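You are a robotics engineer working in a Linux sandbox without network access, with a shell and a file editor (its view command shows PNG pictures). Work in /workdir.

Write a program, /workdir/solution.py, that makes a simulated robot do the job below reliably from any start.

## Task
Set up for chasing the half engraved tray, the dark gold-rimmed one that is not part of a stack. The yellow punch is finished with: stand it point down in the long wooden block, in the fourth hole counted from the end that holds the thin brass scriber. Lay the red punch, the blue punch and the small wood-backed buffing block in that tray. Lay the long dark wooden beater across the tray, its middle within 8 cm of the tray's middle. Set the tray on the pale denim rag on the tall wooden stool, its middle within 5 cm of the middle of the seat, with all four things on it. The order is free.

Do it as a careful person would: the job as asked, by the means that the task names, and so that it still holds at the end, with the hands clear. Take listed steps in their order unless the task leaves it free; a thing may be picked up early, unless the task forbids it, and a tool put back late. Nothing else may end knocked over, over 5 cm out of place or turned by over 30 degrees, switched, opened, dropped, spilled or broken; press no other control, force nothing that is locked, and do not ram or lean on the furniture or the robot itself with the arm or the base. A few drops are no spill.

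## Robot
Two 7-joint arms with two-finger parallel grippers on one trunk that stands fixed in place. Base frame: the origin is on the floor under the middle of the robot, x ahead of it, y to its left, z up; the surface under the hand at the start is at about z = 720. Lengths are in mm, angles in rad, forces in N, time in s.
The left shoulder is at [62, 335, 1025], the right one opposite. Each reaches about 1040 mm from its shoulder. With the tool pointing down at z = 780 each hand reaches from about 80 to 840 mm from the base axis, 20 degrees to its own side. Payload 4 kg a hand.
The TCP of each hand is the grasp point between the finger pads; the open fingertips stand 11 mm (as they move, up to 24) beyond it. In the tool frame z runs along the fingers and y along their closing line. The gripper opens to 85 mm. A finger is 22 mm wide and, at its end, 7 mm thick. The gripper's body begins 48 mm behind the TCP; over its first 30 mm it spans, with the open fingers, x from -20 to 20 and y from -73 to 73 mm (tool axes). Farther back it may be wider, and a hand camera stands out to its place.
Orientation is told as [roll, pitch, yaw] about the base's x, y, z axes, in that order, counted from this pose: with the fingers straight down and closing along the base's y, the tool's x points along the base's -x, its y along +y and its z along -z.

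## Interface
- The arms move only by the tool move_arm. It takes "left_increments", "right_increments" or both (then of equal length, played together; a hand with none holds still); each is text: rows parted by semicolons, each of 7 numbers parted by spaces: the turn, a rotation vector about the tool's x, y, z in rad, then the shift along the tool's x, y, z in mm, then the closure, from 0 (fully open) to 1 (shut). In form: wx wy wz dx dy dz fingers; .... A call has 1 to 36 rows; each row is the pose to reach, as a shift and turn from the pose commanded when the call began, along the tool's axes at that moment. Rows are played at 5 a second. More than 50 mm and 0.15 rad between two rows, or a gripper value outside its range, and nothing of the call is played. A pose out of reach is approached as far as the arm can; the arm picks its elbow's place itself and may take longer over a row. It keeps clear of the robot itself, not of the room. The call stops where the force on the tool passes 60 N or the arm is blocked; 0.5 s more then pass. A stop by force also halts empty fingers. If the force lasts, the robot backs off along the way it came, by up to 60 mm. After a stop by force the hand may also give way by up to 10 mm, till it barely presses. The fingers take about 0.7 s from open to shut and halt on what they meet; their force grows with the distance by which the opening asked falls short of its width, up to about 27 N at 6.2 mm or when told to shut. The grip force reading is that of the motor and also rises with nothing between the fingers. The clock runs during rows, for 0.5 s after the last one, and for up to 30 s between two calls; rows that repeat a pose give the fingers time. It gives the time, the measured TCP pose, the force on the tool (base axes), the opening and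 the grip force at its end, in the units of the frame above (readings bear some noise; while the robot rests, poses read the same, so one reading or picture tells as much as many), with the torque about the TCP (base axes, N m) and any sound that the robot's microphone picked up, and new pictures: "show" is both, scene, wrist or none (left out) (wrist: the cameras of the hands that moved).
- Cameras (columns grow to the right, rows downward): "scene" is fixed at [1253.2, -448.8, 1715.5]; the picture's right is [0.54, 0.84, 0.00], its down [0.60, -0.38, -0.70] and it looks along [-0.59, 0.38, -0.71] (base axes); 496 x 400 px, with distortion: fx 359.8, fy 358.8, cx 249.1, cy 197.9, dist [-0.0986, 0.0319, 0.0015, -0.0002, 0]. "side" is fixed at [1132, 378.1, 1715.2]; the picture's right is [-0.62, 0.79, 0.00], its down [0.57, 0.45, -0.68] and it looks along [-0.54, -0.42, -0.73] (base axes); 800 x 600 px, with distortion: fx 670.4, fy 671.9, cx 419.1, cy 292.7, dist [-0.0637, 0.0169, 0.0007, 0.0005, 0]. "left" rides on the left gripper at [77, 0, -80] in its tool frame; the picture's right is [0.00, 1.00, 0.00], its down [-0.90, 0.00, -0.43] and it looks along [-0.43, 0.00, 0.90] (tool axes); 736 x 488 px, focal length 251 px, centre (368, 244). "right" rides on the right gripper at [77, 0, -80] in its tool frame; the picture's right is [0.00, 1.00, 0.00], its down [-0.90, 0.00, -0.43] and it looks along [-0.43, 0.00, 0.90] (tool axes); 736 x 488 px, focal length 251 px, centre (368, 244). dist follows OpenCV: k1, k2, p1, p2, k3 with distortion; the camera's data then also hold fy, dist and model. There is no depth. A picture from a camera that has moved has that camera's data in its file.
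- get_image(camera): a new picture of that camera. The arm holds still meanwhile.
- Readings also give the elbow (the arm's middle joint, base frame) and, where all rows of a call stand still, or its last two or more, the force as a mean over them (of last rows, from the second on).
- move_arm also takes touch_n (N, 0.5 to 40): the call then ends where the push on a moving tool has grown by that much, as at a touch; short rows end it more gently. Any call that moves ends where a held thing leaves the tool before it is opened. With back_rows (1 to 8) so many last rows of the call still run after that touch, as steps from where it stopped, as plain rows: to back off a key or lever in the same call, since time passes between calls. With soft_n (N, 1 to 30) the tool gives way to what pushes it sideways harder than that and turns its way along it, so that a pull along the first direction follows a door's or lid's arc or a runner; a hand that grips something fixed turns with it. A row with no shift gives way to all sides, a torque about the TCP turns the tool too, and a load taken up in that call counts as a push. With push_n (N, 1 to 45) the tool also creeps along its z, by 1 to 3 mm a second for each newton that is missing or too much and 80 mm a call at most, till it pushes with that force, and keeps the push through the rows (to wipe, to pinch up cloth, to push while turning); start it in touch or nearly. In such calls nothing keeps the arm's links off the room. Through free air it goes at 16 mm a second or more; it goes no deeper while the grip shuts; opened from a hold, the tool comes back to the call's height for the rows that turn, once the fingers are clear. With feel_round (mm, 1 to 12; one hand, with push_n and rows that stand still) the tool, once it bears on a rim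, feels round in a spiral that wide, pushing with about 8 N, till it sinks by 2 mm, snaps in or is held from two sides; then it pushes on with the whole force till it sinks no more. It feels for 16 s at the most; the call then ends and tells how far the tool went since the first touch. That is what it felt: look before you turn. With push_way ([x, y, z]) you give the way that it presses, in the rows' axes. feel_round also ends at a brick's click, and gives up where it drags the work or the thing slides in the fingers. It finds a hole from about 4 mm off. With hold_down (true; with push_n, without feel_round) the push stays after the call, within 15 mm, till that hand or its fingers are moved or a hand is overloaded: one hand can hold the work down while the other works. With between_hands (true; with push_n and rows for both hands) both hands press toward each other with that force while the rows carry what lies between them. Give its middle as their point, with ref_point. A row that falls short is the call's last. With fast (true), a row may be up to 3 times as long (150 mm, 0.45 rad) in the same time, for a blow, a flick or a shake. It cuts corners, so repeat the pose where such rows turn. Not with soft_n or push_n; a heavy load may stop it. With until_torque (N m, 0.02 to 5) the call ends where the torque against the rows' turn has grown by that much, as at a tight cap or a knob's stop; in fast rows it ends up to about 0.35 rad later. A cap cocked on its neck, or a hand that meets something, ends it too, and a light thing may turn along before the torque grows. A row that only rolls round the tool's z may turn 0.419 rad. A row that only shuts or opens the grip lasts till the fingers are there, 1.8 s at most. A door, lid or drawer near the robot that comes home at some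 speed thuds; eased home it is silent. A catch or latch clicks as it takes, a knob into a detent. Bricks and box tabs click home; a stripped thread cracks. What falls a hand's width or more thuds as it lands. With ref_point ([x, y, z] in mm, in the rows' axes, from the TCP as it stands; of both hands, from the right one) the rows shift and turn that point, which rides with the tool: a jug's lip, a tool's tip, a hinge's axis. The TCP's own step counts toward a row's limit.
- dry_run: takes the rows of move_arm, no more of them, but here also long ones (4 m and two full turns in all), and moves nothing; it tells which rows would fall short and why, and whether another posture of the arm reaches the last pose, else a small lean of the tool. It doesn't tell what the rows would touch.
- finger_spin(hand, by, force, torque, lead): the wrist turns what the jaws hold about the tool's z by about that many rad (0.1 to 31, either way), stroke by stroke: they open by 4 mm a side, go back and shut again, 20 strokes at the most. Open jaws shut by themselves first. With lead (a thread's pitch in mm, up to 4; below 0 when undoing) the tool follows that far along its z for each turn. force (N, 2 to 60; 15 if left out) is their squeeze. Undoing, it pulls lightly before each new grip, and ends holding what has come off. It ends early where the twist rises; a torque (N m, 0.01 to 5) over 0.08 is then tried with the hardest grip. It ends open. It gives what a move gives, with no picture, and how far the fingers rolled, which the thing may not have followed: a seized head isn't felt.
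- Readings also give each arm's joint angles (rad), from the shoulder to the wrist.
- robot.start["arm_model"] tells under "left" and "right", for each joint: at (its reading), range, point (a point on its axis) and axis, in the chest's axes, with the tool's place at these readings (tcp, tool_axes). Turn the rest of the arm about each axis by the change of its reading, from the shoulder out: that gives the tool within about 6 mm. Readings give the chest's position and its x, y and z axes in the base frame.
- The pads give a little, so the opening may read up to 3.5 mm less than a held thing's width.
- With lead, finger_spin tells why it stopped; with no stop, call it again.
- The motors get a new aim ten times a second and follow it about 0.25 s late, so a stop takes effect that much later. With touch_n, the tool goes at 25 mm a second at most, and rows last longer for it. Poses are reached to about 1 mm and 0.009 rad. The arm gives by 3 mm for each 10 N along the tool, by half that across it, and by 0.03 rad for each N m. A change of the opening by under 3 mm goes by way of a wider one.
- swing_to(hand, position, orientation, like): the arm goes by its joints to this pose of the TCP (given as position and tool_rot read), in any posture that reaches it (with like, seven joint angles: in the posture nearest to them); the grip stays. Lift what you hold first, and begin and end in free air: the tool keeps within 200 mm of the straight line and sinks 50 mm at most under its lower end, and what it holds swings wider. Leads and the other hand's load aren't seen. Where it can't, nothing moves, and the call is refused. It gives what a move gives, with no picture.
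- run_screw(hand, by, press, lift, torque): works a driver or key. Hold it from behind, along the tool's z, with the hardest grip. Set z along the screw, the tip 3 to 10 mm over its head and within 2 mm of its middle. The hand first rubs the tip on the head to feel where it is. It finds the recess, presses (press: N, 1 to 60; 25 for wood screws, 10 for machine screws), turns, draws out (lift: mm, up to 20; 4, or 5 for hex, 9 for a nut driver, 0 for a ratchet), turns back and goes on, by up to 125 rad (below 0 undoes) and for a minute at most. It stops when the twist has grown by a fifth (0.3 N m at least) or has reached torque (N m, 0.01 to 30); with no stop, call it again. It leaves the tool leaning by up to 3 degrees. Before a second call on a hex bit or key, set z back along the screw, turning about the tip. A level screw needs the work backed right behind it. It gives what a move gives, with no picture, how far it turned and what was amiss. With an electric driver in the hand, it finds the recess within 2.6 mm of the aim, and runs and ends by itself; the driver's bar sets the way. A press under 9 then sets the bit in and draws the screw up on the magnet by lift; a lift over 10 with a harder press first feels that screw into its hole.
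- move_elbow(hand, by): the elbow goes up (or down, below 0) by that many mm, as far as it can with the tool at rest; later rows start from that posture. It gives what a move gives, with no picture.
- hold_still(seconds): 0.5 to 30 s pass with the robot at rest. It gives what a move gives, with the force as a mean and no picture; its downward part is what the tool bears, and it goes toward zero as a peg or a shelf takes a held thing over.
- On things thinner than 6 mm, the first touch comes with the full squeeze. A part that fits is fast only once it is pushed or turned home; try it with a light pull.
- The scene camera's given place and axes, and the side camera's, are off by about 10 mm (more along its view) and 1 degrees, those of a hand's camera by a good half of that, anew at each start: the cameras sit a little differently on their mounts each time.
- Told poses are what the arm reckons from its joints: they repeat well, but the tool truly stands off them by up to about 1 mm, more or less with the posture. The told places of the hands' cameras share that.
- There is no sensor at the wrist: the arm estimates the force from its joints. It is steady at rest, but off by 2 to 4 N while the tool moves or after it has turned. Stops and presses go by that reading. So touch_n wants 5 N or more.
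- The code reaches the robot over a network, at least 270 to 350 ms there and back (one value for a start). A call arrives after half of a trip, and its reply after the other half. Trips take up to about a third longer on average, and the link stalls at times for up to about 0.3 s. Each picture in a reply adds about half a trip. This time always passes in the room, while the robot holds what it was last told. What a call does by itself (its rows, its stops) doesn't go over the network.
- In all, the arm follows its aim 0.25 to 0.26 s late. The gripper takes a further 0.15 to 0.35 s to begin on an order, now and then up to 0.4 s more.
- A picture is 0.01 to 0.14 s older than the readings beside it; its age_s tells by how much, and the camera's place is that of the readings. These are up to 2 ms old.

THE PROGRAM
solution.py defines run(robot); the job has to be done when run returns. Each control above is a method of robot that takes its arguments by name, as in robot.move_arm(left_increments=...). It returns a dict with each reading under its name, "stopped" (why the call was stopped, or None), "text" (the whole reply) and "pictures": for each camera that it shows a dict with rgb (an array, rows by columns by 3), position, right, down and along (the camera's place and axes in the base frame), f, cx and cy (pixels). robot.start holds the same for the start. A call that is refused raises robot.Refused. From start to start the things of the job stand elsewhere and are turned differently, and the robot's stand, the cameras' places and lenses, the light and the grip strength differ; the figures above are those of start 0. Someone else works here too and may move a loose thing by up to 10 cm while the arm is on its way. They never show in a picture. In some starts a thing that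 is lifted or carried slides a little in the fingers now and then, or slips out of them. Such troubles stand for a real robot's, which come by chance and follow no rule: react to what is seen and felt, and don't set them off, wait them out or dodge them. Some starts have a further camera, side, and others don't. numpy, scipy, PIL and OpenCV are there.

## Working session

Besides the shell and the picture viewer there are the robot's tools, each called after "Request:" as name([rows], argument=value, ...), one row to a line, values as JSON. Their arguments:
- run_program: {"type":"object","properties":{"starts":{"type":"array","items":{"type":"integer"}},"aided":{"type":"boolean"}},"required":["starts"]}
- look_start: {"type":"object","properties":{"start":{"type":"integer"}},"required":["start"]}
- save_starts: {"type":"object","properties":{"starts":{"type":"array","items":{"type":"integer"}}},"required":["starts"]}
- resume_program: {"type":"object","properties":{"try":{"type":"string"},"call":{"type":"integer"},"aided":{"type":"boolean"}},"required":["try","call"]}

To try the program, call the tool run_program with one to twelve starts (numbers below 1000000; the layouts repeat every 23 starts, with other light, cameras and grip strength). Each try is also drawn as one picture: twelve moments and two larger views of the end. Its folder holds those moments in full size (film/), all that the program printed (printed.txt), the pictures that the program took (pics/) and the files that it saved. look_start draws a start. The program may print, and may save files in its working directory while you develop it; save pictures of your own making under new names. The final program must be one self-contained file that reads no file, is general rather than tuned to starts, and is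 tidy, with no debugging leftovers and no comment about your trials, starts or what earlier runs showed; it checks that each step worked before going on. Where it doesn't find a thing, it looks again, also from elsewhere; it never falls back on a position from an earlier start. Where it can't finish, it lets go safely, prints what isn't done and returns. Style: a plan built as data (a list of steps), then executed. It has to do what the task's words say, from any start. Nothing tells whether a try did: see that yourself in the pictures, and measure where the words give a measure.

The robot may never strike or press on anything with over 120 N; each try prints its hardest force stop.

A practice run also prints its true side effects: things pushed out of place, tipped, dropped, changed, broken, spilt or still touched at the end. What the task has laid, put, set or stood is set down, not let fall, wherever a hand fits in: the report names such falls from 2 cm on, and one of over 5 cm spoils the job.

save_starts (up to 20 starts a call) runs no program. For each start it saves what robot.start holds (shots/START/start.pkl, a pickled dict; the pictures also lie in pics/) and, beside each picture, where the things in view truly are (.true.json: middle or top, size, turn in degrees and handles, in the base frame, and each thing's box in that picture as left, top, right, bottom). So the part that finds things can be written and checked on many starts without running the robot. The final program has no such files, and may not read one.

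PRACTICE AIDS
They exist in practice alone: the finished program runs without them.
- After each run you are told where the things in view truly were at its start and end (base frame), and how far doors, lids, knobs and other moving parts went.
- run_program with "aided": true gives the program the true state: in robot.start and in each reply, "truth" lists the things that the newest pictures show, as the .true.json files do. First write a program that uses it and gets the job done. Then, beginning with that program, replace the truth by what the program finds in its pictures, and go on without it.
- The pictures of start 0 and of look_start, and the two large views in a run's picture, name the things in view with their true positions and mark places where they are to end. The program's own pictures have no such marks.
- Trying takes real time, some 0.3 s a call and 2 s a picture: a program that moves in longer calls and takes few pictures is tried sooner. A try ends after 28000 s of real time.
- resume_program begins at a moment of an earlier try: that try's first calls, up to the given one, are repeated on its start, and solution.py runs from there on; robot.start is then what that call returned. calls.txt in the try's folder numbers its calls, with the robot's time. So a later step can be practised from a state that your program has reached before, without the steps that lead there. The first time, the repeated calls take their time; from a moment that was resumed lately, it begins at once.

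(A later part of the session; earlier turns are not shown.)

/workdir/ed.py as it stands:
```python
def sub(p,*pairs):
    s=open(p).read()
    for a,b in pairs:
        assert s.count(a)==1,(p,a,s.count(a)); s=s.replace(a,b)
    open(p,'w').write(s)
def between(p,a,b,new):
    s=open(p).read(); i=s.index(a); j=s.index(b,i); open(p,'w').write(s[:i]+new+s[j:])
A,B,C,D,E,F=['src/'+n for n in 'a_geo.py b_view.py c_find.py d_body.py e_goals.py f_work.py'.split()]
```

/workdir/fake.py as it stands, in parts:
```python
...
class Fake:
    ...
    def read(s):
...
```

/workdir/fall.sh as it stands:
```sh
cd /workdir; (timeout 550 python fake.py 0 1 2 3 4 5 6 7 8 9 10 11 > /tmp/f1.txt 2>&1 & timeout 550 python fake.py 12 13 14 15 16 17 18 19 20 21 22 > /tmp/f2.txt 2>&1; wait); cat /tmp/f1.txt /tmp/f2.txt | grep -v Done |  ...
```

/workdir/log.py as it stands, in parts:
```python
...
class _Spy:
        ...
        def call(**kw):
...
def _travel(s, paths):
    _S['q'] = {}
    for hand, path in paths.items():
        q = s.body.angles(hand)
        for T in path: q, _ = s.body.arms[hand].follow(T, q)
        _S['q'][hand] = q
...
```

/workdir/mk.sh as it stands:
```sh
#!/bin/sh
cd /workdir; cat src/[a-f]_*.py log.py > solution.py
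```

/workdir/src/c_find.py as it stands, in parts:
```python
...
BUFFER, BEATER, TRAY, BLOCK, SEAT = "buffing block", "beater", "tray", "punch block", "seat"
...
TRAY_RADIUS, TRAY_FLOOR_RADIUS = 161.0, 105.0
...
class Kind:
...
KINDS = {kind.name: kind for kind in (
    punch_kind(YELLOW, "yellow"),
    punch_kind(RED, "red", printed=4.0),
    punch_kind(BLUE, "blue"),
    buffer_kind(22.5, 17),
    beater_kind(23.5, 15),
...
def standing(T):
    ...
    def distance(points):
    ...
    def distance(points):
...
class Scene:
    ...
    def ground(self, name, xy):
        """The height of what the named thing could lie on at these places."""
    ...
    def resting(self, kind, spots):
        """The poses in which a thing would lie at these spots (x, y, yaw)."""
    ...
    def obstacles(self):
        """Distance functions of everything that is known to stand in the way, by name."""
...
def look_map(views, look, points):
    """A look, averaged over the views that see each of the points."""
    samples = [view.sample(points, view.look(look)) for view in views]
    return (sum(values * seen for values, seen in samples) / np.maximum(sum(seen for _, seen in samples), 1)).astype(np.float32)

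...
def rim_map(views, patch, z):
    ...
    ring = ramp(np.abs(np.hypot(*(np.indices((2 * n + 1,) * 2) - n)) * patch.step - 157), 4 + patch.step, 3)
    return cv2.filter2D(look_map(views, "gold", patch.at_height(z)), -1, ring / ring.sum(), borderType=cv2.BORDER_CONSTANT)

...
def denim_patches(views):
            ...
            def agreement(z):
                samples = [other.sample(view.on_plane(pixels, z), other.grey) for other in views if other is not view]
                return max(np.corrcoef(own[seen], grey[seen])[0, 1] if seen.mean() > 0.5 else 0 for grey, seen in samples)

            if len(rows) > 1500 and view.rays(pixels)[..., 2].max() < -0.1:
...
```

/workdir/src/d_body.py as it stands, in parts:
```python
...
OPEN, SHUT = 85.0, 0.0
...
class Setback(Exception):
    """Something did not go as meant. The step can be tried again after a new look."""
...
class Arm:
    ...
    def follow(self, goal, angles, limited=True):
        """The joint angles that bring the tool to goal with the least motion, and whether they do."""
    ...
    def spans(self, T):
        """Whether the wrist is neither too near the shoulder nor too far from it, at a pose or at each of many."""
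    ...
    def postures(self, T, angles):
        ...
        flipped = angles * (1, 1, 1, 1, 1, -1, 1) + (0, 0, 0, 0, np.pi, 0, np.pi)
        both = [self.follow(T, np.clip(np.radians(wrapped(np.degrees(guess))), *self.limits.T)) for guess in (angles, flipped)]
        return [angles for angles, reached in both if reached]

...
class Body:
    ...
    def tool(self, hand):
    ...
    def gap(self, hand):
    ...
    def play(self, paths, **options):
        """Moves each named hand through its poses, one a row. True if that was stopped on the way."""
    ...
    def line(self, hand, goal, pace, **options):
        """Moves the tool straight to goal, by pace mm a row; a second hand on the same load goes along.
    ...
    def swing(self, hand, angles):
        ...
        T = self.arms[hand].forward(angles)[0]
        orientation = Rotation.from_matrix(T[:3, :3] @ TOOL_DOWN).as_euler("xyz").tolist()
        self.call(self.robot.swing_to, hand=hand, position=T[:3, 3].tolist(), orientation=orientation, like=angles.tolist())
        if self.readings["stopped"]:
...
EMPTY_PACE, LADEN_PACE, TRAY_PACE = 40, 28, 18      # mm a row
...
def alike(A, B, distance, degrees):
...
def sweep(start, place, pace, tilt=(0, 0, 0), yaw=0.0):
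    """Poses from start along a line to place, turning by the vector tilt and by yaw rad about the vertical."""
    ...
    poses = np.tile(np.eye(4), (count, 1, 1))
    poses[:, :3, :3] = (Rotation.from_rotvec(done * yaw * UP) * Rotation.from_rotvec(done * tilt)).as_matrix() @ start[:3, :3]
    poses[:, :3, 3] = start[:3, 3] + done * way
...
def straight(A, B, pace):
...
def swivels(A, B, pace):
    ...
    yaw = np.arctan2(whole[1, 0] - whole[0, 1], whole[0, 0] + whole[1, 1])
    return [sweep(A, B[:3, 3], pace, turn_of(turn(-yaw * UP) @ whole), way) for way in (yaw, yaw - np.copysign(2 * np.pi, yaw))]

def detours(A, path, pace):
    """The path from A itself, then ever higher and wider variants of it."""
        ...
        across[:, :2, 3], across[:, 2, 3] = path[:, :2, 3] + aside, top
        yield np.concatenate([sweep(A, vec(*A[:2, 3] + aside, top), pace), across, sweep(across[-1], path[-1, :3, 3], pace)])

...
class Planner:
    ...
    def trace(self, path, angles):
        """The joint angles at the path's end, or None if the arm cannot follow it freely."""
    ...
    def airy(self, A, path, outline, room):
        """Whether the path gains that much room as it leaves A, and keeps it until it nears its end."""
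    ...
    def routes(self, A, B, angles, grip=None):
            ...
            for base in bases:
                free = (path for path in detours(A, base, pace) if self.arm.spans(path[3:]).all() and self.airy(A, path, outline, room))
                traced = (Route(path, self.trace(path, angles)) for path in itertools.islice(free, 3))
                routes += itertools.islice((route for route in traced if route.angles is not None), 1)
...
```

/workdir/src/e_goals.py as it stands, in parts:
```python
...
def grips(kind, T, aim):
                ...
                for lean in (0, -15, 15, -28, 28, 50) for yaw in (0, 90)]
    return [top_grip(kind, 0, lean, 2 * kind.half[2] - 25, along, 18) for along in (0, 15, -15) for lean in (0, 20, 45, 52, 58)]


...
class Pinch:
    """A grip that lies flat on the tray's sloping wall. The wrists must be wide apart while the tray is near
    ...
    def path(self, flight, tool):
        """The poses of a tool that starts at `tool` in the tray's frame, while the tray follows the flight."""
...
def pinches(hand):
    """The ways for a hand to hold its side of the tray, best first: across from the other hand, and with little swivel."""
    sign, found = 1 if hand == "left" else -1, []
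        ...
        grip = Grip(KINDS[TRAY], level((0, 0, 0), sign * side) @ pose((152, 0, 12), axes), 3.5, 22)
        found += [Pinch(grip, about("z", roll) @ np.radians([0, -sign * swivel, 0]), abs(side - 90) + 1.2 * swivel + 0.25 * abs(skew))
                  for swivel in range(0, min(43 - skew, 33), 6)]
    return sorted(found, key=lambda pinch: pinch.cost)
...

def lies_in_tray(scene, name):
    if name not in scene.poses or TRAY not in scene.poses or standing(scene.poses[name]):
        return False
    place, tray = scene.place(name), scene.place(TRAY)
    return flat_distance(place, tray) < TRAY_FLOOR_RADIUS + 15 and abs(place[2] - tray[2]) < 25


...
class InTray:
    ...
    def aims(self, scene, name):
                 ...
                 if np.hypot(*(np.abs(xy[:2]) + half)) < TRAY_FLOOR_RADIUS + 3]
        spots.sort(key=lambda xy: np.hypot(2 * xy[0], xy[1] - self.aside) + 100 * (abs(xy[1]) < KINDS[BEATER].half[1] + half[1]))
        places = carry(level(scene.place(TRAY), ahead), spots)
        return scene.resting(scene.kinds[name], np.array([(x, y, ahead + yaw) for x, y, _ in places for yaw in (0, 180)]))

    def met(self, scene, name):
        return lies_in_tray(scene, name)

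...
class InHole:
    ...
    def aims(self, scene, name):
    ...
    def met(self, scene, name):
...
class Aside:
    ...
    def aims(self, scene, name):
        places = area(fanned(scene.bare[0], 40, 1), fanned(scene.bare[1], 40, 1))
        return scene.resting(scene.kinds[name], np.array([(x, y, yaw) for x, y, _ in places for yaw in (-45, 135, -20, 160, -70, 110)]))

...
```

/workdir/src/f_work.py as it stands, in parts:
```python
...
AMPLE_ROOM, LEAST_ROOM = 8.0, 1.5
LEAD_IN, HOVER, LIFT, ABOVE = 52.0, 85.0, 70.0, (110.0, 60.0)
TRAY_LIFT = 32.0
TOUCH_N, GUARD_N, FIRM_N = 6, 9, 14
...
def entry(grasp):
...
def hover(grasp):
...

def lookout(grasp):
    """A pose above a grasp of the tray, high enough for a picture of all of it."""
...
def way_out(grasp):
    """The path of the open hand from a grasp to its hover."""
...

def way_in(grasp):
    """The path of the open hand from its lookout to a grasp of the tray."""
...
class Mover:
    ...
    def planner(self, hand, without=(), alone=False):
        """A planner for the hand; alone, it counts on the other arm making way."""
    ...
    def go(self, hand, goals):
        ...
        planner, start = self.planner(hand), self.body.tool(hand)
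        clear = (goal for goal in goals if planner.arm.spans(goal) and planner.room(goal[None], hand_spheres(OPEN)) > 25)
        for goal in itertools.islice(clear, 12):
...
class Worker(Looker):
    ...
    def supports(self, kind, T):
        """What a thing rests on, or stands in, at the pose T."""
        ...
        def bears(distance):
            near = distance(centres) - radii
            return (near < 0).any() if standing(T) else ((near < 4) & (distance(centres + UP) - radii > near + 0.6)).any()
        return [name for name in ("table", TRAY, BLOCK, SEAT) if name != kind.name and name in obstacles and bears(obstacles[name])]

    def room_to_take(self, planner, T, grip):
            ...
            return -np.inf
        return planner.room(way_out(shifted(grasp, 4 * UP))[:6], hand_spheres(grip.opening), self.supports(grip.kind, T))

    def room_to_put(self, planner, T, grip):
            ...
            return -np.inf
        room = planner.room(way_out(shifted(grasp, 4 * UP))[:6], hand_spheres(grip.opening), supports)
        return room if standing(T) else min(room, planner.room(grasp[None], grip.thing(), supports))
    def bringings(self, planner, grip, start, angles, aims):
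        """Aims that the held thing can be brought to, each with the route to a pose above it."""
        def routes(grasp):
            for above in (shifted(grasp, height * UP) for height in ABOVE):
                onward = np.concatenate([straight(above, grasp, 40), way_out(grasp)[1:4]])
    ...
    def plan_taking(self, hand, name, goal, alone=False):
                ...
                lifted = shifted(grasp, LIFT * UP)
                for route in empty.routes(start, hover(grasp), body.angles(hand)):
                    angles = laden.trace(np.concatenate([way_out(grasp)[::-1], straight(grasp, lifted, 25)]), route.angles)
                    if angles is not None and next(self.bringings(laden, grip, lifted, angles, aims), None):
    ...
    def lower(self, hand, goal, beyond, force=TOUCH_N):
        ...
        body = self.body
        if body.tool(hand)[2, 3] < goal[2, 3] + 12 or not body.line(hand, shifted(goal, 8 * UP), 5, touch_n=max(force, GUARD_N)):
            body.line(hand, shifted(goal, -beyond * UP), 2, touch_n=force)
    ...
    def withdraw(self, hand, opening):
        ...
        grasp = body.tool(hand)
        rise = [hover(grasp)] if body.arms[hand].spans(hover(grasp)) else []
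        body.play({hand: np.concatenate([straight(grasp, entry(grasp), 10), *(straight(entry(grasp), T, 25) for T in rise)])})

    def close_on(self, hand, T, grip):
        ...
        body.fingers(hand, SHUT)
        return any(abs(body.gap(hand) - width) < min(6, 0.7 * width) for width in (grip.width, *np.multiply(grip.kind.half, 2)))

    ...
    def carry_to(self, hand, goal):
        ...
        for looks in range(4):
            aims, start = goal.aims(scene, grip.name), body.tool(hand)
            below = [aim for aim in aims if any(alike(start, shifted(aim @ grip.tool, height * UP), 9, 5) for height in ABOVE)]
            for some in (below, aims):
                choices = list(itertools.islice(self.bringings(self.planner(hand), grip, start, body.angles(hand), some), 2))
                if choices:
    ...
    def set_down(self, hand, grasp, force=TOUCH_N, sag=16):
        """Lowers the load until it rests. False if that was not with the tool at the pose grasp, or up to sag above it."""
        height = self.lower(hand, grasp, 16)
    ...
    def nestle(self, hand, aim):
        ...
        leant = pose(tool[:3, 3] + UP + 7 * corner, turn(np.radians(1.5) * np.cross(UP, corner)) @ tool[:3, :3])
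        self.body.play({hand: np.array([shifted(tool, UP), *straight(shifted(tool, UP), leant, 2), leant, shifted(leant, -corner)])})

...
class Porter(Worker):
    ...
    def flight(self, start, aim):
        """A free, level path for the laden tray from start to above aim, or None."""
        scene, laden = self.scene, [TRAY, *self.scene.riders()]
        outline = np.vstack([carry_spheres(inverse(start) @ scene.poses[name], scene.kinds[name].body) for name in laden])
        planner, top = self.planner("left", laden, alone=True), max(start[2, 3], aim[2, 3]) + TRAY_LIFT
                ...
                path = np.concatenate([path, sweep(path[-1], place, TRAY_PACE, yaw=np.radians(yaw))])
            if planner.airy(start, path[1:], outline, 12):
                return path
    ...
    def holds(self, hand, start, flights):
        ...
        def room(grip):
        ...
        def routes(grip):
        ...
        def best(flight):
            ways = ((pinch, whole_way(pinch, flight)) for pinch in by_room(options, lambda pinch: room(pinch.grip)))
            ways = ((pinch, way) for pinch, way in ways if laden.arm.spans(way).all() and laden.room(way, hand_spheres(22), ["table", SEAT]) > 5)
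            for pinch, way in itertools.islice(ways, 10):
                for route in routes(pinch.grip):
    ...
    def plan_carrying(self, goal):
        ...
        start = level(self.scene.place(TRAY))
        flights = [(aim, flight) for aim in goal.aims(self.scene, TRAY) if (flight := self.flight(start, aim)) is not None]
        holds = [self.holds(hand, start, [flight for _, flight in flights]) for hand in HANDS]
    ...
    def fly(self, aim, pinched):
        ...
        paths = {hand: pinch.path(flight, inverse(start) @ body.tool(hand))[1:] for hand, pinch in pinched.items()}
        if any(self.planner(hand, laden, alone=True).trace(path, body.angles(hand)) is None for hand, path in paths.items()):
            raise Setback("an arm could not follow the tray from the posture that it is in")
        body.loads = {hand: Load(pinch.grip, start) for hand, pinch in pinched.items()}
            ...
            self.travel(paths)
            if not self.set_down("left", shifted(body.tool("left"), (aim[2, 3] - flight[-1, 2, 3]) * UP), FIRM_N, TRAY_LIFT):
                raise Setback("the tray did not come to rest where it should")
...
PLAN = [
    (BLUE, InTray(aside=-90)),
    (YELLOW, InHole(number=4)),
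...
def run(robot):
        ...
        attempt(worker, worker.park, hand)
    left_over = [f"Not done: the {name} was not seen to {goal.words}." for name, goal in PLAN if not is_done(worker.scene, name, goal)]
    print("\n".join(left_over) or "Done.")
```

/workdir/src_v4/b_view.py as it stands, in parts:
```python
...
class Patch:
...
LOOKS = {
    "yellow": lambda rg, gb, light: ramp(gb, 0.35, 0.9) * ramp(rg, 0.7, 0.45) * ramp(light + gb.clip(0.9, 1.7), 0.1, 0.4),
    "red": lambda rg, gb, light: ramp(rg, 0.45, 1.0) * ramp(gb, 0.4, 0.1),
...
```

```bash
cd /workdir; python - <<'EOF'
from ed import *
s=open(A).read()
open(A,'w').write('''"""Sets up for chasing a tray: puts the yellow punch away, lays the other tools in and across the tray,
and carries the tray to the stool with both hands.

The job is the list PLAN at the end of this file. Each step names a thing and a goal; a goal gives the poses that
would meet it and tells from the hand cameras' pictures whether it is met. A step is taken up again for as long as
a look shows that it is not done, so that slips and things that were moved are made good.
"""

'''+s)
sub(B,('''ramp(gb, 0.35, 0.9) * ramp(rg, 0.7, 0.45) * ramp(light + gb.clip(0.9, 1.7), 0.1, 0.4),''','''(ramp(gb, 0.35, 0.9) * ramp(rg, 0.7, 0.45)
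                                     * ramp(light + gb.clip(0.9, 1.7), 0.1, 0.4)),'''))
sub(C,('''    return (sum(values * seen for values, seen in samples) / np.maximum(sum(seen for _, seen in samples), 1)).astype(np.float32)''',
'''    count = sum(seen for _, seen in samples)
    return (sum(values * seen for values, seen in samples) / np.maximum(count, 1)).astype(np.float32)'''),
('''    return cv2.filter2D(look_map(views, "gold", patch.at_height(z)), -1, ring / ring.sum(), borderType=cv2.BORDER_CONSTANT)''',
'''    gold = look_map(views, "gold", patch.at_height(z))
    return cv2.filter2D(gold, -1, ring / ring.sum(), borderType=cv2.BORDER_CONSTANT)'''),
('''                return max(np.corrcoef(own[seen], grey[seen])[0, 1] if seen.mean() > 0.5 else 0 for grey, seen in samples)''',
'''                return max(np.corrcoef(own[seen], grey[seen])[0, 1] if seen.mean() > 0.5 else 0
                           for grey, seen in samples)'''))
sub(D,('''        both = [self.follow(T, np.clip(np.radians(wrapped(np.degrees(guess))), *self.limits.T)) for guess in (angles, flipped)]
        return [angles for angles, reached in both if reached]''','''        guesses = np.clip(np.radians(wrapped(np.degrees([angles, flipped]))), *self.limits.T)
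        return [angles for angles, reached in (self.follow(T, guess) for guess in guesses) if reached]'''),
('''        orientation = Rotation.from_matrix(T[:3, :3] @ TOOL_DOWN).as_euler("xyz").tolist()
        self.call(self.robot.swing_to, hand=hand, position=T[:3, 3].tolist(), orientation=orientation, like=angles.tolist())''',
'''        self.call(self.robot.swing_to, hand=hand, position=T[:3, 3].tolist(), like=angles.tolist(),
                  orientation=Rotation.from_matrix(T[:3, :3] @ TOOL_DOWN).as_euler("xyz").tolist())'''),
('''    poses[:, :3, :3] = (Rotation.from_rotvec(done * yaw * UP) * Rotation.from_rotvec(done * tilt)).as_matrix() @ start[:3, :3]''',
'''    turns = Rotation.from_rotvec(done * yaw * UP) * Rotation.from_rotvec(done * tilt)
    poses[:, :3, :3] = turns.as_matrix() @ start[:3, :3]'''),
('''    return [sweep(A, B[:3, 3], pace, turn_of(turn(-yaw * UP) @ whole), way) for way in (yaw, yaw - np.copysign(2 * np.pi, yaw))]''',
'''    tilt = turn_of(turn(-yaw * UP) @ whole)
    return [sweep(A, B[:3, 3], pace, tilt, way) for way in (yaw, yaw - np.copysign(2 * np.pi, yaw))]'''),
('''        yield np.concatenate([sweep(A, vec(*A[:2, 3] + aside, top), pace), across, sweep(across[-1], path[-1, :3, 3], pace)])''',
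'''        up, down = sweep(A, vec(*A[:2, 3] + aside, top), pace), sweep(across[-1], path[-1, :3, 3], pace)
        yield np.concatenate([up, across, down])'''),
('''                free = (path for path in detours(A, base, pace) if self.arm.spans(path[3:]).all() and self.airy(A, path, outline, room))''',
'''                free = (path for path in detours(A, base, pace)
                        if self.arm.spans(path[3:]).all() and self.airy(A, path, outline, room))'''))
sub(E,('''along, 18) for along in (0, 15, -15) for lean in (0, 20, 45, 52, 58)]''','''along, 18)
            for along in (0, 15, -15) for lean in (0, 20, 45, 52, 58)]'''),
('''    """The ways for a hand to hold its side of the tray, best first: across from the other hand, and with little swivel."""''',
'''    """The ways for a hand to hold its side of the tray, best first: across from the other hand, with little swivel."""'''),
('''        found += [Pinch(grip, about("z", roll) @ np.radians([0, -sign * swivel, 0]), abs(side - 90) + 1.2 * swivel + 0.25 * abs(skew))
                  for swivel in range(0, min(43 - skew, 33), 6)]''','''        for swivel in range(0, min(43 - skew, 33), 6):
            cost = abs(side - 90) + 1.2 * swivel + 0.25 * abs(skew)
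            found.append(Pinch(grip, about("z", roll) @ np.radians([0, -sign * swivel, 0]), cost))'''),
('''        spots.sort(key=lambda xy: np.hypot(2 * xy[0], xy[1] - self.aside) + 100 * (abs(xy[1]) < KINDS[BEATER].half[1] + half[1]))''',
'''        hidden = KINDS[BEATER].half[1] + half[1]
        spots.sort(key=lambda xy: np.hypot(2 * xy[0], xy[1] - self.aside) + 100 * (abs(xy[1]) < hidden))'''),
('''        return scene.resting(scene.kinds[name], np.array([(x, y, ahead + yaw) for x, y, _ in places for yaw in (0, 180)]))''',
'''        return scene.resting(scene.kinds[name], turned_at(places, (ahead, ahead + 180)))'''),
('''        return scene.resting(scene.kinds[name], np.array([(x, y, yaw) for x, y, _ in places for yaw in (-45, 135, -20, 160, -70, 110)]))''',
'''        return scene.resting(scene.kinds[name], turned_at(places, (-45, 135, -20, 160, -70, 110)))'''),
('''def lies_in_tray(scene, name):
    if name not in scene.poses or TRAY not in scene.poses or standing(scene.poses[name]):
        return False
    place, tray = scene.place(name), scene.place(TRAY)
    return flat_distance(place, tray) < TRAY_FLOOR_RADIUS + 15 and abs(place[2] - tray[2]) < 25
''','''def turned_at(places, yaws):
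    """The spots (x, y, yaw) at each of the places with each of the yaws."""
    return np.array([(x, y, yaw) for x, y, _ in places for yaw in yaws])
'''),
('''        return lies_in_tray(scene, name)''','''        place, tray = scene.place(name), scene.place(TRAY)
        return flat_distance(place, tray) < TRAY_FLOOR_RADIUS + 15 and abs(place[2] - tray[2]) < 25'''))
sub(F,('''        clear = (goal for goal in goals if planner.arm.spans(goal) and planner.room(goal[None], hand_spheres(OPEN)) > 25)''',
'''        clear = (T for T in goals if planner.arm.spans(T) and planner.room(T[None], hand_spheres(OPEN)) > 25)'''),
('''            return (near < 0).any() if standing(T) else ((near < 4) & (distance(centres + UP) - radii > near + 0.6)).any()
        return [name for name in ("table", TRAY, BLOCK, SEAT) if name != kind.name and name in obstacles and bears(obstacles[name])]''',
'''            from_below = distance(centres + UP) - radii > near + 0.6
            return (near < 0).any() if standing(T) else ((near < 4) & from_below).any()

        return [name for name in ("table", TRAY, BLOCK, SEAT)
                if name != kind.name and name in obstacles and bears(obstacles[name])]'''),
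('''        return planner.room(way_out(shifted(grasp, 4 * UP))[:6], hand_spheres(grip.opening), self.supports(grip.kind, T))''',
'''        return planner.room(close_by(grasp), hand_spheres(grip.opening), self.supports(grip.kind, T))'''),
('''planner.room(way_out(shifted(grasp, 4 * UP))[:6], hand_spheres(grip.opening), supports)''','''planner.room(close_by(grasp), hand_spheres(grip.opening), supports)'''),
('''def way_in(grasp):''','''def close_by(grasp):
    """The part of that path on which the hand is among things, a little clear of the ground."""
    return way_out(shifted(grasp, 4 * UP))[:6]


def way_in(grasp):'''),
('''                for route in empty.routes(start, hover(grasp), body.angles(hand)):
                    angles = laden.trace(np.concatenate([way_out(grasp)[::-1], straight(grasp, lifted, 25)]), route.angles)''',
'''                down_and_up = np.concatenate([way_out(grasp)[::-1], straight(grasp, lifted, 25)])
                for route in empty.routes(start, hover(grasp), body.angles(hand)):
                    angles = laden.trace(down_and_up, route.angles)'''),
('''        if body.tool(hand)[2, 3] < goal[2, 3] + 12 or not body.line(hand, shifted(goal, 8 * UP), 5, touch_n=max(force, GUARD_N)):''',
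'''        near = body.tool(hand)[2, 3] < goal[2, 3] + 12
        if near or not body.line(hand, shifted(goal, 8 * UP), 5, touch_n=max(force, GUARD_N)):'''),
('''        rise = [hover(grasp)] if body.arms[hand].spans(hover(grasp)) else []
        body.play({hand: np.concatenate([straight(grasp, entry(grasp), 10), *(straight(entry(grasp), T, 25) for T in rise)])})''',
'''        rise = straight(entry(grasp), hover(grasp), 25) if body.arms[hand].spans(hover(grasp)) else []
        body.play({hand: np.array([*straight(grasp, entry(grasp), 10), *rise])})'''),
('''        return any(abs(body.gap(hand) - width) < min(6, 0.7 * width) for width in (grip.width, *np.multiply(grip.kind.half, 2)))''',
'''        widths = (grip.width, *np.multiply(grip.kind.half, 2))
        return any(abs(body.gap(hand) - width) < min(6, 0.7 * width) for width in widths)'''),
('''            aims, start = goal.aims(scene, grip.name), body.tool(hand)
            below = [aim for aim in aims if any(alike(start, shifted(aim @ grip.tool, height * UP), 9, 5) for height in ABOVE)]''',
'''            aims, start, planner = goal.aims(scene, grip.name), body.tool(hand), self.planner(hand)
            below = [aim for aim in aims if any(alike(start, above, 9, 5) for above in over(aim @ grip.tool))]'''),
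('''self.bringings(self.planner(hand), grip, start''','''self.bringings(planner, grip, start'''),
('''            for above in (shifted(grasp, height * UP) for height in ABOVE):''','''            for above in over(grasp):'''),
('''def lookout(grasp):''','''def over(grasp):
    """The poses above a grasp from which a load may be lowered to it."""
    return [shifted(grasp, height * UP) for height in (110, 60)]


def lookout(grasp):'''),
('''LEAD_IN, HOVER, LIFT, ABOVE = 52.0, 85.0, 70.0, (110.0, 60.0)
TRAY_LIFT = 32.0''','''LEAD_IN, HOVER, LIFT, TRAY_LIFT = 52.0, 85.0, 70.0, 32.0'''),
('''False if that was not with the tool at the pose grasp, or up to sag above it."""''','''False unless the tool is then at grasp, or up to sag above it."""'''),
('''        self.body.play({hand: np.array([shifted(tool, UP), *straight(shifted(tool, UP), leant, 2), leant, shifted(leant, -corner)])})''',
'''        raised = shifted(tool, UP)
        self.body.play({hand: np.array([raised, *straight(raised, leant, 2), leant, shifted(leant, -corner)])})'''),
('''        outline = np.vstack([carry_spheres(inverse(start) @ scene.poses[name], scene.kinds[name].body) for name in laden])''',
'''        balls = np.vstack([carry_spheres(scene.poses[name], scene.kinds[name].body) for name in laden])'''),
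('''planner.airy(start, path[1:], outline, 12)''','''planner.airy(start, path[1:], carry_spheres(inverse(start), balls), 12)'''),
('''            ways = ((pinch, way) for pinch, way in ways if laden.arm.spans(way).all() and laden.room(way, hand_spheres(22), ["table", SEAT]) > 5)''',
'''            ways = ((pinch, way) for pinch, way in ways
                    if laden.arm.spans(way).all() and laden.room(way, hand_spheres(22), ["table", SEAT]) > 5)'''),
('''        flights = [(aim, flight) for aim in goal.aims(self.scene, TRAY) if (flight := self.flight(start, aim)) is not None]''',
'''        flights = [(aim, self.flight(start, aim)) for aim in goal.aims(self.scene, TRAY)]
        flights = [(aim, flight) for aim, flight in flights if flight is not None]'''),
('''        if any(self.planner(hand, laden, alone=True).trace(path, body.angles(hand)) is None for hand, path in paths.items()):
            raise Setback("an arm could not follow the tray from the posture that it is in")''','''        for hand, path in paths.items():
            if self.planner(hand, laden, alone=True).trace(path, body.angles(hand)) is None:
                raise Setback(f"the {hand} arm could not follow the tray from the posture that it is in")'''),
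('''            if not self.set_down("left", shifted(body.tool("left"), (aim[2, 3] - flight[-1, 2, 3]) * UP), FIRM_N, TRAY_LIFT):''',
'''            if not self.set_down("left", shifted(body.tool("left"), -TRAY_LIFT * UP), FIRM_N, TRAY_LIFT):'''),
('''    left_over = [f"Not done: the {name} was not seen to {goal.words}." for name, goal in PLAN if not is_done(worker.scene, name, goal)]''',
'''    left_over = [f"Not done: the {name} was not seen to {goal.words}."
                 for name, goal in PLAN if not is_done(worker.scene, name, goal)]'''))
EOF
awk 'length>120{print FILENAME":"FNR": "$0}' src/[a-f]_*.py | cut -c5-; grep -n "top = \|top)" src/f_work.py; grep -n "ABOVE\|lies_in" src/*.py fake.py log.py
```

```text
520:        planner, top = self.planner("left", laden, alone=True), max(start[2, 3], aim[2, 3]) + TRAY_LIFT
524:            for place, yaw in ((vec(*start[:2, 3] + aside, top + 40), 0), (vec(*aim[:2, 3], top), bearing(aim[:3, 0]))):
```

```bash
cd /workdir; python - <<'EOF'
from ed import *
sub(F,('''            for place, yaw in ((vec(*start[:2, 3] + aside, top + 40), 0), (vec(*aim[:2, 3], top), bearing(aim[:3, 0]))):
                path = np.concatenate([path, sweep(path[-1], place, TRAY_PACE, yaw=np.radians(yaw))])''','''            up = sweep(path[-1], vec(*start[:2, 3] + aside, top + 40), TRAY_PACE)
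            across = sweep(up[-1], vec(*aim[:2, 3], top), TRAY_PACE, yaw=np.radians(bearing(aim[:3, 0])))
            path = np.concatenate([path, up, across])'''))
EOF
awk 'length>120{print FILENAME":"FNR": "$0}' src/[a-f]_*.py; sh fall.sh | cut -c1-200; ./mk.sh
```

```text
1 0 t=286 cpu=15 blue r 37/l64 >169 sw sw yell r -0/l18 >20 red  l 0/l0 >-11 buff l 85/l0 >-11 beat r 177/l0 >169 [3s d=0 side110/sk10/sw12/in side-90/sk-30/sw12/out]
1 1 t=281 cpu=18 blue r 11/l64 >-0 yell r 0/l18 >20 sw red  l 0/l0 >-0 buff l -124/l0 >-0 beat r -12/l0 >-0 [3s d=-10 side110/sk10/sw24/in side-94/sk-30/sw6/out]
1 Setback: a move was refused: long row.
1 2 t=293 cpu=14 blue r 40/l64 >-12 yell r -0/l18 >20 LIMIT LIMIT REFUSED sw sw sw red  l -0/l0 >-12 buff l 123/l15 >168 beat r 6/l0 >-12 [2s d=0 side118/sk-10/sw12/out side-94/sk-30/sw0/out]
1 3 t=289 cpu=29 blue r 39/l64 >175 sw yell r -0/l18 >35 LIMIT sw sw sw red  l -0/l0 >-5 buff l -140/l0 >-5 beat r -165/l0 >-5 [3s d=0 side110/sk10/sw12/in side-94/sk-30/sw12/out]
1 4 t=282 cpu=30 blue r 39/l64 >175 sw sw yell r -0/l18 >35 LIMIT sw sw sw red  l 0/l0 >-5 buff l -4/l0 >-5 beat r 15/l0 >-5 [3s d=0 side110/sk10/sw12/in side-94/sk-30/sw12/out]
1 Setback: a move was refused: long row.
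1 5 t=293 cpu=15 blue r 40/l64 >-12 yell r -0/l18 >20 LIMIT LIMIT REFUSED sw sw sw red  l -0/l0 >-12 buff l 167/l15 >168 beat r 0/l0 >-12 [3s d=0 side118/sk-10/sw12/out side-94/sk-30/sw0/out]
1 6 t=294 cpu=18 blue r 42/l64 >-6 yell r -0/l18 >20 sw red  l -0/l0 >-6 buff l 177/l15 >-96 beat r 68/l20 >-6 [2s d=0 side118/sk-10/sw12/out side-90/sk-30/sw6/out]
1 7 t=310 cpu=17 blue r 42/l64 >-6 yell r -0/l18 >20 sw red  l -0/l0 >-6 buff l 130/l0 >-6 beat r -155/l0 >-6 [2s d=0 side118/sk-10/sw12/out side-90/sk-30/sw6/out]
1 Setback: a move was refused: long row.
1 8 t=298 cpu=14 blue r 40/l64 >-12 sw yell r -0/l18 >20 LIMIT LIMIT REFUSED sw sw sw red  l -0/l0 >-12 buff l 101/l15 >168 beat r -42/l0 >-12 [3s d=0 side118/sk-10/sw12/out side-94/sk-30/sw0/out]
1 9 t=305 cpu=27 blue r 44/l72 >-0 yell r -0/l18 >35 sw sw sw red  l -0/l0 >0 buff l -170/l15 >180 beat r 145/l0 >-0 [2s d=0 side118/sk-10/sw18/out side-94/sk-20/sw12/out]
1 10 t=289 cpu=18 blue r 11/l64 >-0 yell r 0/l18 >20 sw red  l 0/l0 >0 buff l 155/l0 >0 beat r 7/l0 >0 [3s d=-10 side110/sk10/sw24/in side-94/sk-30/sw6/out]
1 11 t=287 cpu=19 blue r 42/l64 >-6 yell r -0/l18 >20 sw red  l -0/l0 >-6 buff l -55/l0 >-6 beat r 15/l0 >-6 [3s d=0 side118/sk-10/sw12/out side-90/sk-30/sw6/out] sw
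1 12 t=283 cpu=16 blue r 37/l64 >169 sw sw yell r -0/l18 >20 sw red  l 0/l0 >-11 buff l -146/l0 >-11 beat r -42/l0 >-11 [3s d=0 side110/sk10/sw12/in side-90/sk-30/sw12/out]
1 13 t=314 cpu=25 blue r 44/l72 >-0 yell r -0/l18 >35 sw sw sw red  l -0/l0 >0 buff l 124/l0 >0 beat r -154/l0 >0 [3s d=0 side118/sk-10/sw18/out side-94/sk-20/sw12/out]
1 14 t=281 cpu=16 blue r 37/l64 >169 sw sw yell r -0/l18 >20 red  l 0/l0 >-11 buff l -125/l0 >-11 beat r -2/l0 >-11 sw [3s d=0 side110/sk10/sw12/in side-90/sk-30/sw12/out]
1 15 t=294 cpu=19 blue r 42/l64 >-6 yell r -0/l18 >20 sw red  l -0/l0 >-6 buff l -121/l15 >174 beat r -67/l0 >-6 [2s d=0 side118/sk-10/sw12/out side-90/sk-30/sw6/out] sw
1 16 t=294 cpu=30 blue r 39/l64 >175 sw yell r -0/l18 >35 LIMIT sw sw sw red  l 0/l0 >-5 buff l 132/l0 >-5 beat r -173/l0 >-5 [3s d=0 side110/sk10/sw12/in side-94/sk-30/sw12/out]
1 17 t=286 cpu=18 blue r 11/l64 >-0 yell r -0/l18 >20 sw red  l -0/l0 >0 buff l -43/l0 >-0 beat r 29/l0 >-0 [3s d=-10 side110/sk10/sw24/in side-94/sk-30/sw6/out]
1 18 t=284 cpu=17 blue r 11/l64 >-0 yell r -0/l18 >20 sw red  l -0/l0 >0 buff l 59/l0 >0 beat r 161/l0 >0 [3s d=-10 side110/sk10/sw24/in side-94/sk-30/sw6/out]
1 19 t=281 cpu=16 blue r 37/l64 >169 sw yell r -0/l18 >20 red  l -0/l0 >-11 buff l -140/l0 >-11 beat r -11/l0 >-11 sw [3s d=0 side110/sk10/sw12/in side-90/sk-30/sw12/out]
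1 20 t=312 cpu=26 blue r 44/l72 >-0 yell r -0/l18 >35 sw sw sw red  l 180/l15 >0 buff l -164/l0 >-0 beat r -158/l0 >0 [2s d=0 side118/sk-10/sw18/out side-94/sk-20/sw12/out]
1 21 t=281 cpu=17 blue r 37/l64 >169 sw yell r -0/l18 >20 red  l 0/l0 >-11 buff l 8/l0 >-11 beat r 164/l0 >169 [3s d=0 side110/sk10/sw12/in side-90/sk-30/sw12/out] sw
1 22 t=291 cpu=30 blue r 39/l64 >175 sw sw yell r -0/l18 >35 LIMIT sw sw sw red  l 0/l0 >-5 buff l 59/l0 >-5 beat r -154/l0 >-5 [3s d=0 side110/sk10/sw12/in side-94/sk-30/sw12/out]
```

Request:
run_program(starts=[207,209,212,215,216,220])

```text
start 207: the program ran to its end; ended at 1456 s after 512 calls; force stops 0; side effects: felt buffing block was let fall 4 cm into its place; picture: runs/027_start207/film.png
truly, at the start (base frame, mm): yellow dot punch middle [502.0, -100.0, 737.0], turned -90.0 degrees; third hole from the left in the punch block top [530.0, 220.0, 728.0], turned -90.0 degrees; red scale punch middle [342.0, 120.0, 726.0], turned 0.0 degrees; half engraved tray middle [530.0, -100.0, 741.0], turned -90.0 degrees; blue ring punch middle [530.0, 260.0, 776.0], turned -90.0 degrees; felt buffing block middle [299.0, 220.0, 737.0], turned 85.0 degrees; wooden beater middle [564.0, -487.0, 735.0], turned 177.0 degrees; seat of the work stool top [945.0, 132.0, 1076.0], turned -90.0 degrees
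truly, at the end (base frame, mm): yellow dot punch middle [533.0, 216.0, 775.0], turned 113.0 degrees; third hole from the left in the punch block top [529.0, 218.0, 728.0], turned -90.0 degrees; red scale punch middle [522.0, -146.0, 737.0], turned -10.0 degrees; half engraved tray middle [530.0, -100.0, 741.0], turned -90.0 degrees; blue ring punch middle [516.0, -188.0, 737.0], turned -101.0 degrees; felt buffing block middle [469.0, 122.0, 737.0], turned 92.0 degrees; wooden beater middle [529.0, -97.0, 774.0], turned 169.0 degrees; seat of the work stool top [945.0, 132.0, 1076.0], turned -90.0 degrees; knotted plastic bag middle [384.0, 495.0, 740.0]; plain tray middle [672.0, 537.0, 952.0], turned 36.0 degrees; plain tray middle [677.0, 550.0, 974.0], turned -162.0 degrees; plain tray middle [675.0, 544.0, 963.0], turned -72.0 degrees; plain tray middle [670.0, 535.0, 941.0], turned -90.0 degrees; plain tray middle [667.0, 533.0, 930.0], turned 36.0 degrees; plain tray middle [667.0, 530.0, 918.0], turned 72.0 degrees; plain tray middle [666.0, 531.0, 907.0], turned 144.0 degrees
Setback: the yellow punch is no longer in the right hand.
Setback: the buffing block is no longer in the left hand.
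Setback: the buffing block is no longer in the left hand.
Setback: the buffing block is no longer in the left hand.
Setback: the buffing block is nowhere to be seen.
Setback: the buffing block is nowhere to be seen.
Setback: the buffing block is nowhere to be seen.
Setback: the buffing block is nowhere to be seen.
Setback: the fingers did not get the tray.
Setback: the buffing block is nowhere to be seen.
Setback: the buffing block is nowhere to be seen.
Setback: the fingers did not get the tray.
Setback: the buffing block is nowhere to be seen.
Setback: the buffing block is nowhere to be seen.
Setback: the fingers did not get the tray.
Setback: the buffing block is nowhere to be seen.
Setback: the fingers did not get the tray.
Setback: the fingers did not get the tray.
Setback: the fingers did not get the tray.
Setback: the fingers did not get the tray.
Setback: the fingers did not get the tray.
Setback: the fingers did not get the tray.
Setback: the fingers did not get the tray.
Setback: the fingers did not get the tray.
Setback: the fingers did not get the tray.
Not done: the buffing block was not seen to lie in the tray.
Not done: the tray was not seen to stand on the middle of the seat.

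start 209: the program ran to its end; ended at 564 s after 201 calls; force stops 0; side effects: none; picture: runs/027_start209/film.png
truly, at the start (base frame, mm): yellow dot punch middle [452.0, -100.0, 737.0], turned -90.0 degrees; third hole from the left in the punch block top [480.0, 220.0, 728.0], turned -90.0 degrees; red scale punch middle [292.0, 120.0, 726.0], turned 0.0 degrees; half engraved tray middle [480.0, -100.0, 741.0], turned -90.0 degrees; blue ring punch middle [480.0, 260.0, 776.0], turned -90.0 degrees; felt buffing block middle [277.0, 204.0, 737.0], turned 123.0 degrees; wooden beater middle [563.0, -476.0, 735.0], turned 6.0 degrees; seat of the work stool top [895.0, 132.0, 1076.0], turned -90.0 degrees
truly, at the end (base frame, mm): yellow dot punch middle [476.0, 217.0, 776.0], turned 110.0 degrees; third hole from the left in the punch block top [478.0, 219.0, 728.0], turned -90.0 degrees; red scale punch middle [876.0, 83.0, 1092.0], turned 168.0 degrees; half engraved tray middle [889.0, 130.0, 1096.0], turned -91.0 degrees; blue ring punch middle [870.0, 42.0, 1093.0], turned -61.0 degrees; felt buffing block middle [903.0, 201.0, 1103.0], turned 167.0 degrees; wooden beater middle [885.0, 129.0, 1130.0], turned -12.0 degrees; seat of the work stool top [895.0, 132.0, 1076.0], turned -90.0 degrees; plain tray middle [627.0, 550.0, 974.0], turned -162.0 degrees; plain tray middle [625.0, 544.0, 963.0], turned -72.0 degrees; plain tray middle [622.0, 537.0, 952.0], turned 36.0 degrees; plain tray middle [620.0, 535.0, 941.0], turned -90.0 degrees; plain tray middle [617.0, 533.0, 930.0], turned 36.0 degrees; plain tray middle [617.0, 530.0, 918.0], turned 72.0 degrees; plain tray middle [616.0, 531.0, 907.0], turned 144.0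 degrees; plain tray middle [616.0, 529.0, 896.0], turned 72.0 degrees
Setback: the blue punch is no longer in the right hand.
Setback: a hand was stopped on its way: stopped in row 1 (right hand): the held thing left the tool; the commanded pose is now the measured one.
Setback: the blue punch is not where it was seen before.
Setback: the blue punch is no longer in the right hand.
Setback: the fingers did not get the blue punch.
Setback: the yellow punch is no longer in the right hand.
Setback: the buffing block is no longer in the left hand.
Done.

start 212: the program ran to its end; ended at 404 s after 143 calls; force stops 0; side effects: none; picture: runs/027_start212/film.png
truly, at the start (base frame, mm): yellow dot punch middle [452.0, -100.0, 737.0], turned -90.0 degrees; third hole from the left in the punch block top [480.0, 220.0, 728.0], turned -90.0 degrees; red scale punch middle [292.0, 120.0, 726.0], turned 0.0 degrees; half engraved tray middle [480.0, -100.0, 741.0], turned -90.0 degrees; blue ring punch middle [480.0, 260.0, 776.0], turned -90.0 degrees; felt buffing block middle [277.0, 221.0, 737.0], turned -13.0 degrees; wooden beater middle [546.0, -524.0, 735.0], turned 0.0 degrees; seat of the work stool top [895.0, 132.0, 1076.0], turned -90.0 degrees
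truly, at the end (base frame, mm): yellow dot punch middle [475.0, 215.0, 776.0], turned 112.0 degrees; third hole from the left in the punch block top [478.0, 218.0, 728.0], turned -90.0 degrees; red scale punch middle [877.0, 83.0, 1092.0], turned -13.0 degrees; half engraved tray middle [886.0, 129.0, 1096.0], turned -92.0 degrees; blue ring punch middle [866.0, 43.0, 1093.0], turned 77.0 degrees; felt buffing block middle [903.0, 200.0, 1103.0], turned -13.0 degrees; wooden beater middle [887.0, 128.0, 1130.0], turned -13.0 degrees; seat of the work stool top [895.0, 132.0, 1076.0], turned -90.0 degrees; plain tray middle [627.0, 550.0, 974.0], turned -162.0 degrees; plain tray middle [625.0, 544.0, 963.0], turned -72.0 degrees; plain tray middle [622.0, 537.0, 952.0], turned 36.0 degrees; plain tray middle [620.0, 535.0, 941.0], turned -90.0 degrees; plain tray middle [617.0, 533.0, 930.0], turned 36.0 degrees; plain tray middle [617.0, 530.0, 918.0], turned 72.0 degrees; plain tray middle [616.0, 531.0, 907.0], turned 144.0 degrees; plain tray middle [616.0, 529.0, 896.0], turned 72.0 degrees
Done.

start 215: the program ran to its end; ended at 549 s after 186 calls; force stops 0; side effects: none; picture: runs/027_start215/film.png
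truly, at the start (base frame, mm): yellow dot punch middle [452.0, -100.0, 737.0], turned -90.0 degrees; third hole from the left in the punch block top [480.0, 220.0, 728.0], turned -90.0 degrees; red scale punch middle [292.0, 120.0, 726.0], turned 0.0 degrees; half engraved tray middle [480.0, -100.0, 741.0], turned -90.0 degrees; blue ring punch middle [480.0, 260.0, 776.0], turned -90.0 degrees; felt buffing block middle [253.0, 237.0, 737.0], turned 101.0 degrees; wooden beater middle [729.0, -419.0, 735.0], turned -42.0 degrees; seat of the work stool top [895.0, 132.0, 1076.0], turned -90.0 degrees
truly, at the end (base frame, mm): yellow dot punch middle [477.0, 216.0, 776.0], turned -98.0 degrees; third hole from the left in the punch block top [479.0, 219.0, 728.0], turned -90.0 degrees; red scale punch middle [883.0, 84.0, 1092.0], turned -13.0 degrees; half engraved tray middle [890.0, 127.0, 1096.0], turned -90.0 degrees; blue ring punch middle [877.0, 40.0, 1093.0], turned 78.0 degrees; felt buffing block middle [907.0, 196.0, 1103.0], turned 168.0 degrees; wooden beater middle [888.0, 128.0, 1130.0], turned -12.0 degrees; seat of the work stool top [895.0, 132.0, 1076.0], turned -90.0 degrees; plain tray middle [627.0, 550.0, 974.0], turned -162.0 degrees; plain tray middle [625.0, 544.0, 963.0], turned -72.0 degrees; plain tray middle [622.0, 537.0, 952.0], turned 36.0 degrees; plain tray middle [620.0, 535.0, 941.0], turned -90.0 degrees; plain tray middle [617.0, 533.0, 930.0], turned 36.0 degrees; plain tray middle [617.0, 530.0, 918.0], turned 72.0 degrees; plain tray middle [616.0, 531.0, 907.0], turned 144.0 degrees; plain tray middle [616.0, 529.0, 896.0], turned 72.0 degrees
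Setback: the blue punch is no longer in the right hand.
Setback: a hand was stopped on its way: stopped in row 1 (right hand): the held thing left the tool; the commanded pose is now the measured one.
Setback: the yellow punch is no longer in the right hand.
Setback: the buffing block is no longer in the left hand.
Done.

start 216: the program ran to its end; ended at 425 s after 144 calls; force stops 0; side effects: none; picture: runs/027_start216/film.png
truly, at the start (base frame, mm): yellow dot punch middle [452.0, 0.0, 737.0], turned -90.0 degrees; third hole from the left in the punch block top [480.0, 320.0, 728.0], turned -90.0 degrees; red scale punch middle [292.0, 220.0, 726.0], turned 0.0 degrees; half engraved tray middle [480.0, 0.0, 741.0], turned -90.0 degrees; blue ring punch middle [480.0, 360.0, 776.0], turned -90.0 degrees; felt buffing block middle [273.0, 379.0, 737.0], turned 10.0 degrees; wooden beater middle [719.0, -407.0, 735.0], turned 145.0 degrees; seat of the work stool top [895.0, 232.0, 1076.0], turned -90.0 degrees
truly, at the end (base frame, mm): yellow dot punch middle [478.0, 317.0, 776.0], turned 125.0 degrees; third hole from the left in the punch block top [480.0, 320.0, 728.0], turned -90.0 degrees; red scale punch middle [892.0, 170.0, 1092.0], turned -2.0 degrees; half engraved tray middle [893.0, 218.0, 1096.0], turned -92.0 degrees; blue ring punch middle [891.0, 130.0, 1093.0], turned 87.0 degrees; felt buffing block middle [896.0, 292.0, 1103.0], turned -2.0 degrees; wooden beater middle [890.0, 219.0, 1130.0], turned 178.0 degrees; seat of the work stool top [895.0, 232.0, 1076.0], turned -90.0 degrees; plain tray middle [622.0, 637.0, 952.0], turned 36.0 degrees; plain tray middle [625.0, 644.0, 963.0], turned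 -72.0 degrees; plain tray middle [620.0, 635.0, 941.0], turned -90.0 degrees; plain tray middle [627.0, 650.0, 974.0], turned -162.0 degrees; plain tray middle [617.0, 633.0, 930.0], turned 36.0 degrees; knotted plastic bag middle [334.0, 595.0, 740.0]; plain tray middle [617.0, 630.0, 918.0], turned 72.0 degrees; green star punch middle [302.0, -520.0, 726.0], turned -90.0 degrees
truly, parts that move: cooler handle turns from 0 (shut) to 126 (open) degrees: -0 at the start, -0 to -0 on the way, -0 at the end
Setback: the buffing block is no longer in the left hand.
Done.

start 220: the program ran to its end; ended at 425 s after 134 calls; force stops 0; side effects: none; picture: runs/027_start220/film.png
truly, at the start (base frame, mm): yellow dot punch middle [452.0, 0.0, 737.0], turned -90.0 degrees; third hole from the left in the punch block top [480.0, 320.0, 728.0], turned -90.0 degrees; red scale punch middle [292.0, 220.0, 726.0], turned 0.0 degrees; half engraved tray middle [480.0, 0.0, 741.0], turned -90.0 degrees; blue ring punch middle [480.0, 360.0, 776.0], turned -90.0 degrees; felt buffing block middle [345.0, 303.0, 737.0], turned 124.0 degrees; wooden beater middle [335.0, -343.0, 735.0], turned -154.0 degrees; seat of the work stool top [895.0, 232.0, 1076.0], turned -90.0 degrees
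truly, at the end (base frame, mm): yellow dot punch middle [474.0, 317.0, 776.0], turned 125.0 degrees; third hole from the left in the punch block top [476.0, 319.0, 728.0], turned -89.0 degrees; red scale punch middle [884.0, 170.0, 1092.0], turned -1.0 degrees; half engraved tray middle [884.0, 219.0, 1096.0], turned -91.0 degrees; blue ring punch middle [882.0, 132.0, 1093.0], turned 89.0 degrees; felt buffing block middle [886.0, 289.0, 1103.0], turned -2.0 degrees; wooden beater middle [887.0, 218.0, 1130.0], turned 178.0 degrees; seat of the work stool top [895.0, 232.0, 1076.0], turned -90.0 degrees; plain tray middle [622.0, 637.0, 952.0], turned 36.0 degrees; plain tray middle [625.0, 644.0, 963.0], turned -72.0 degrees; plain tray middle [620.0, 635.0, 941.0], turned -90.0 degrees; plain tray middle [627.0, 650.0, 974.0], turned -162.0 degrees; plain tray middle [617.0, 633.0, 930.0], turned 36.0 degrees; knotted plastic bag middle [334.0, 595.0, 740.0]; plain tray middle [617.0, 630.0, 918.0], turned 72.0 degrees; green star punch middle [302.0, -520.0, 726.0], turned -90.0 degrees
Done.
```

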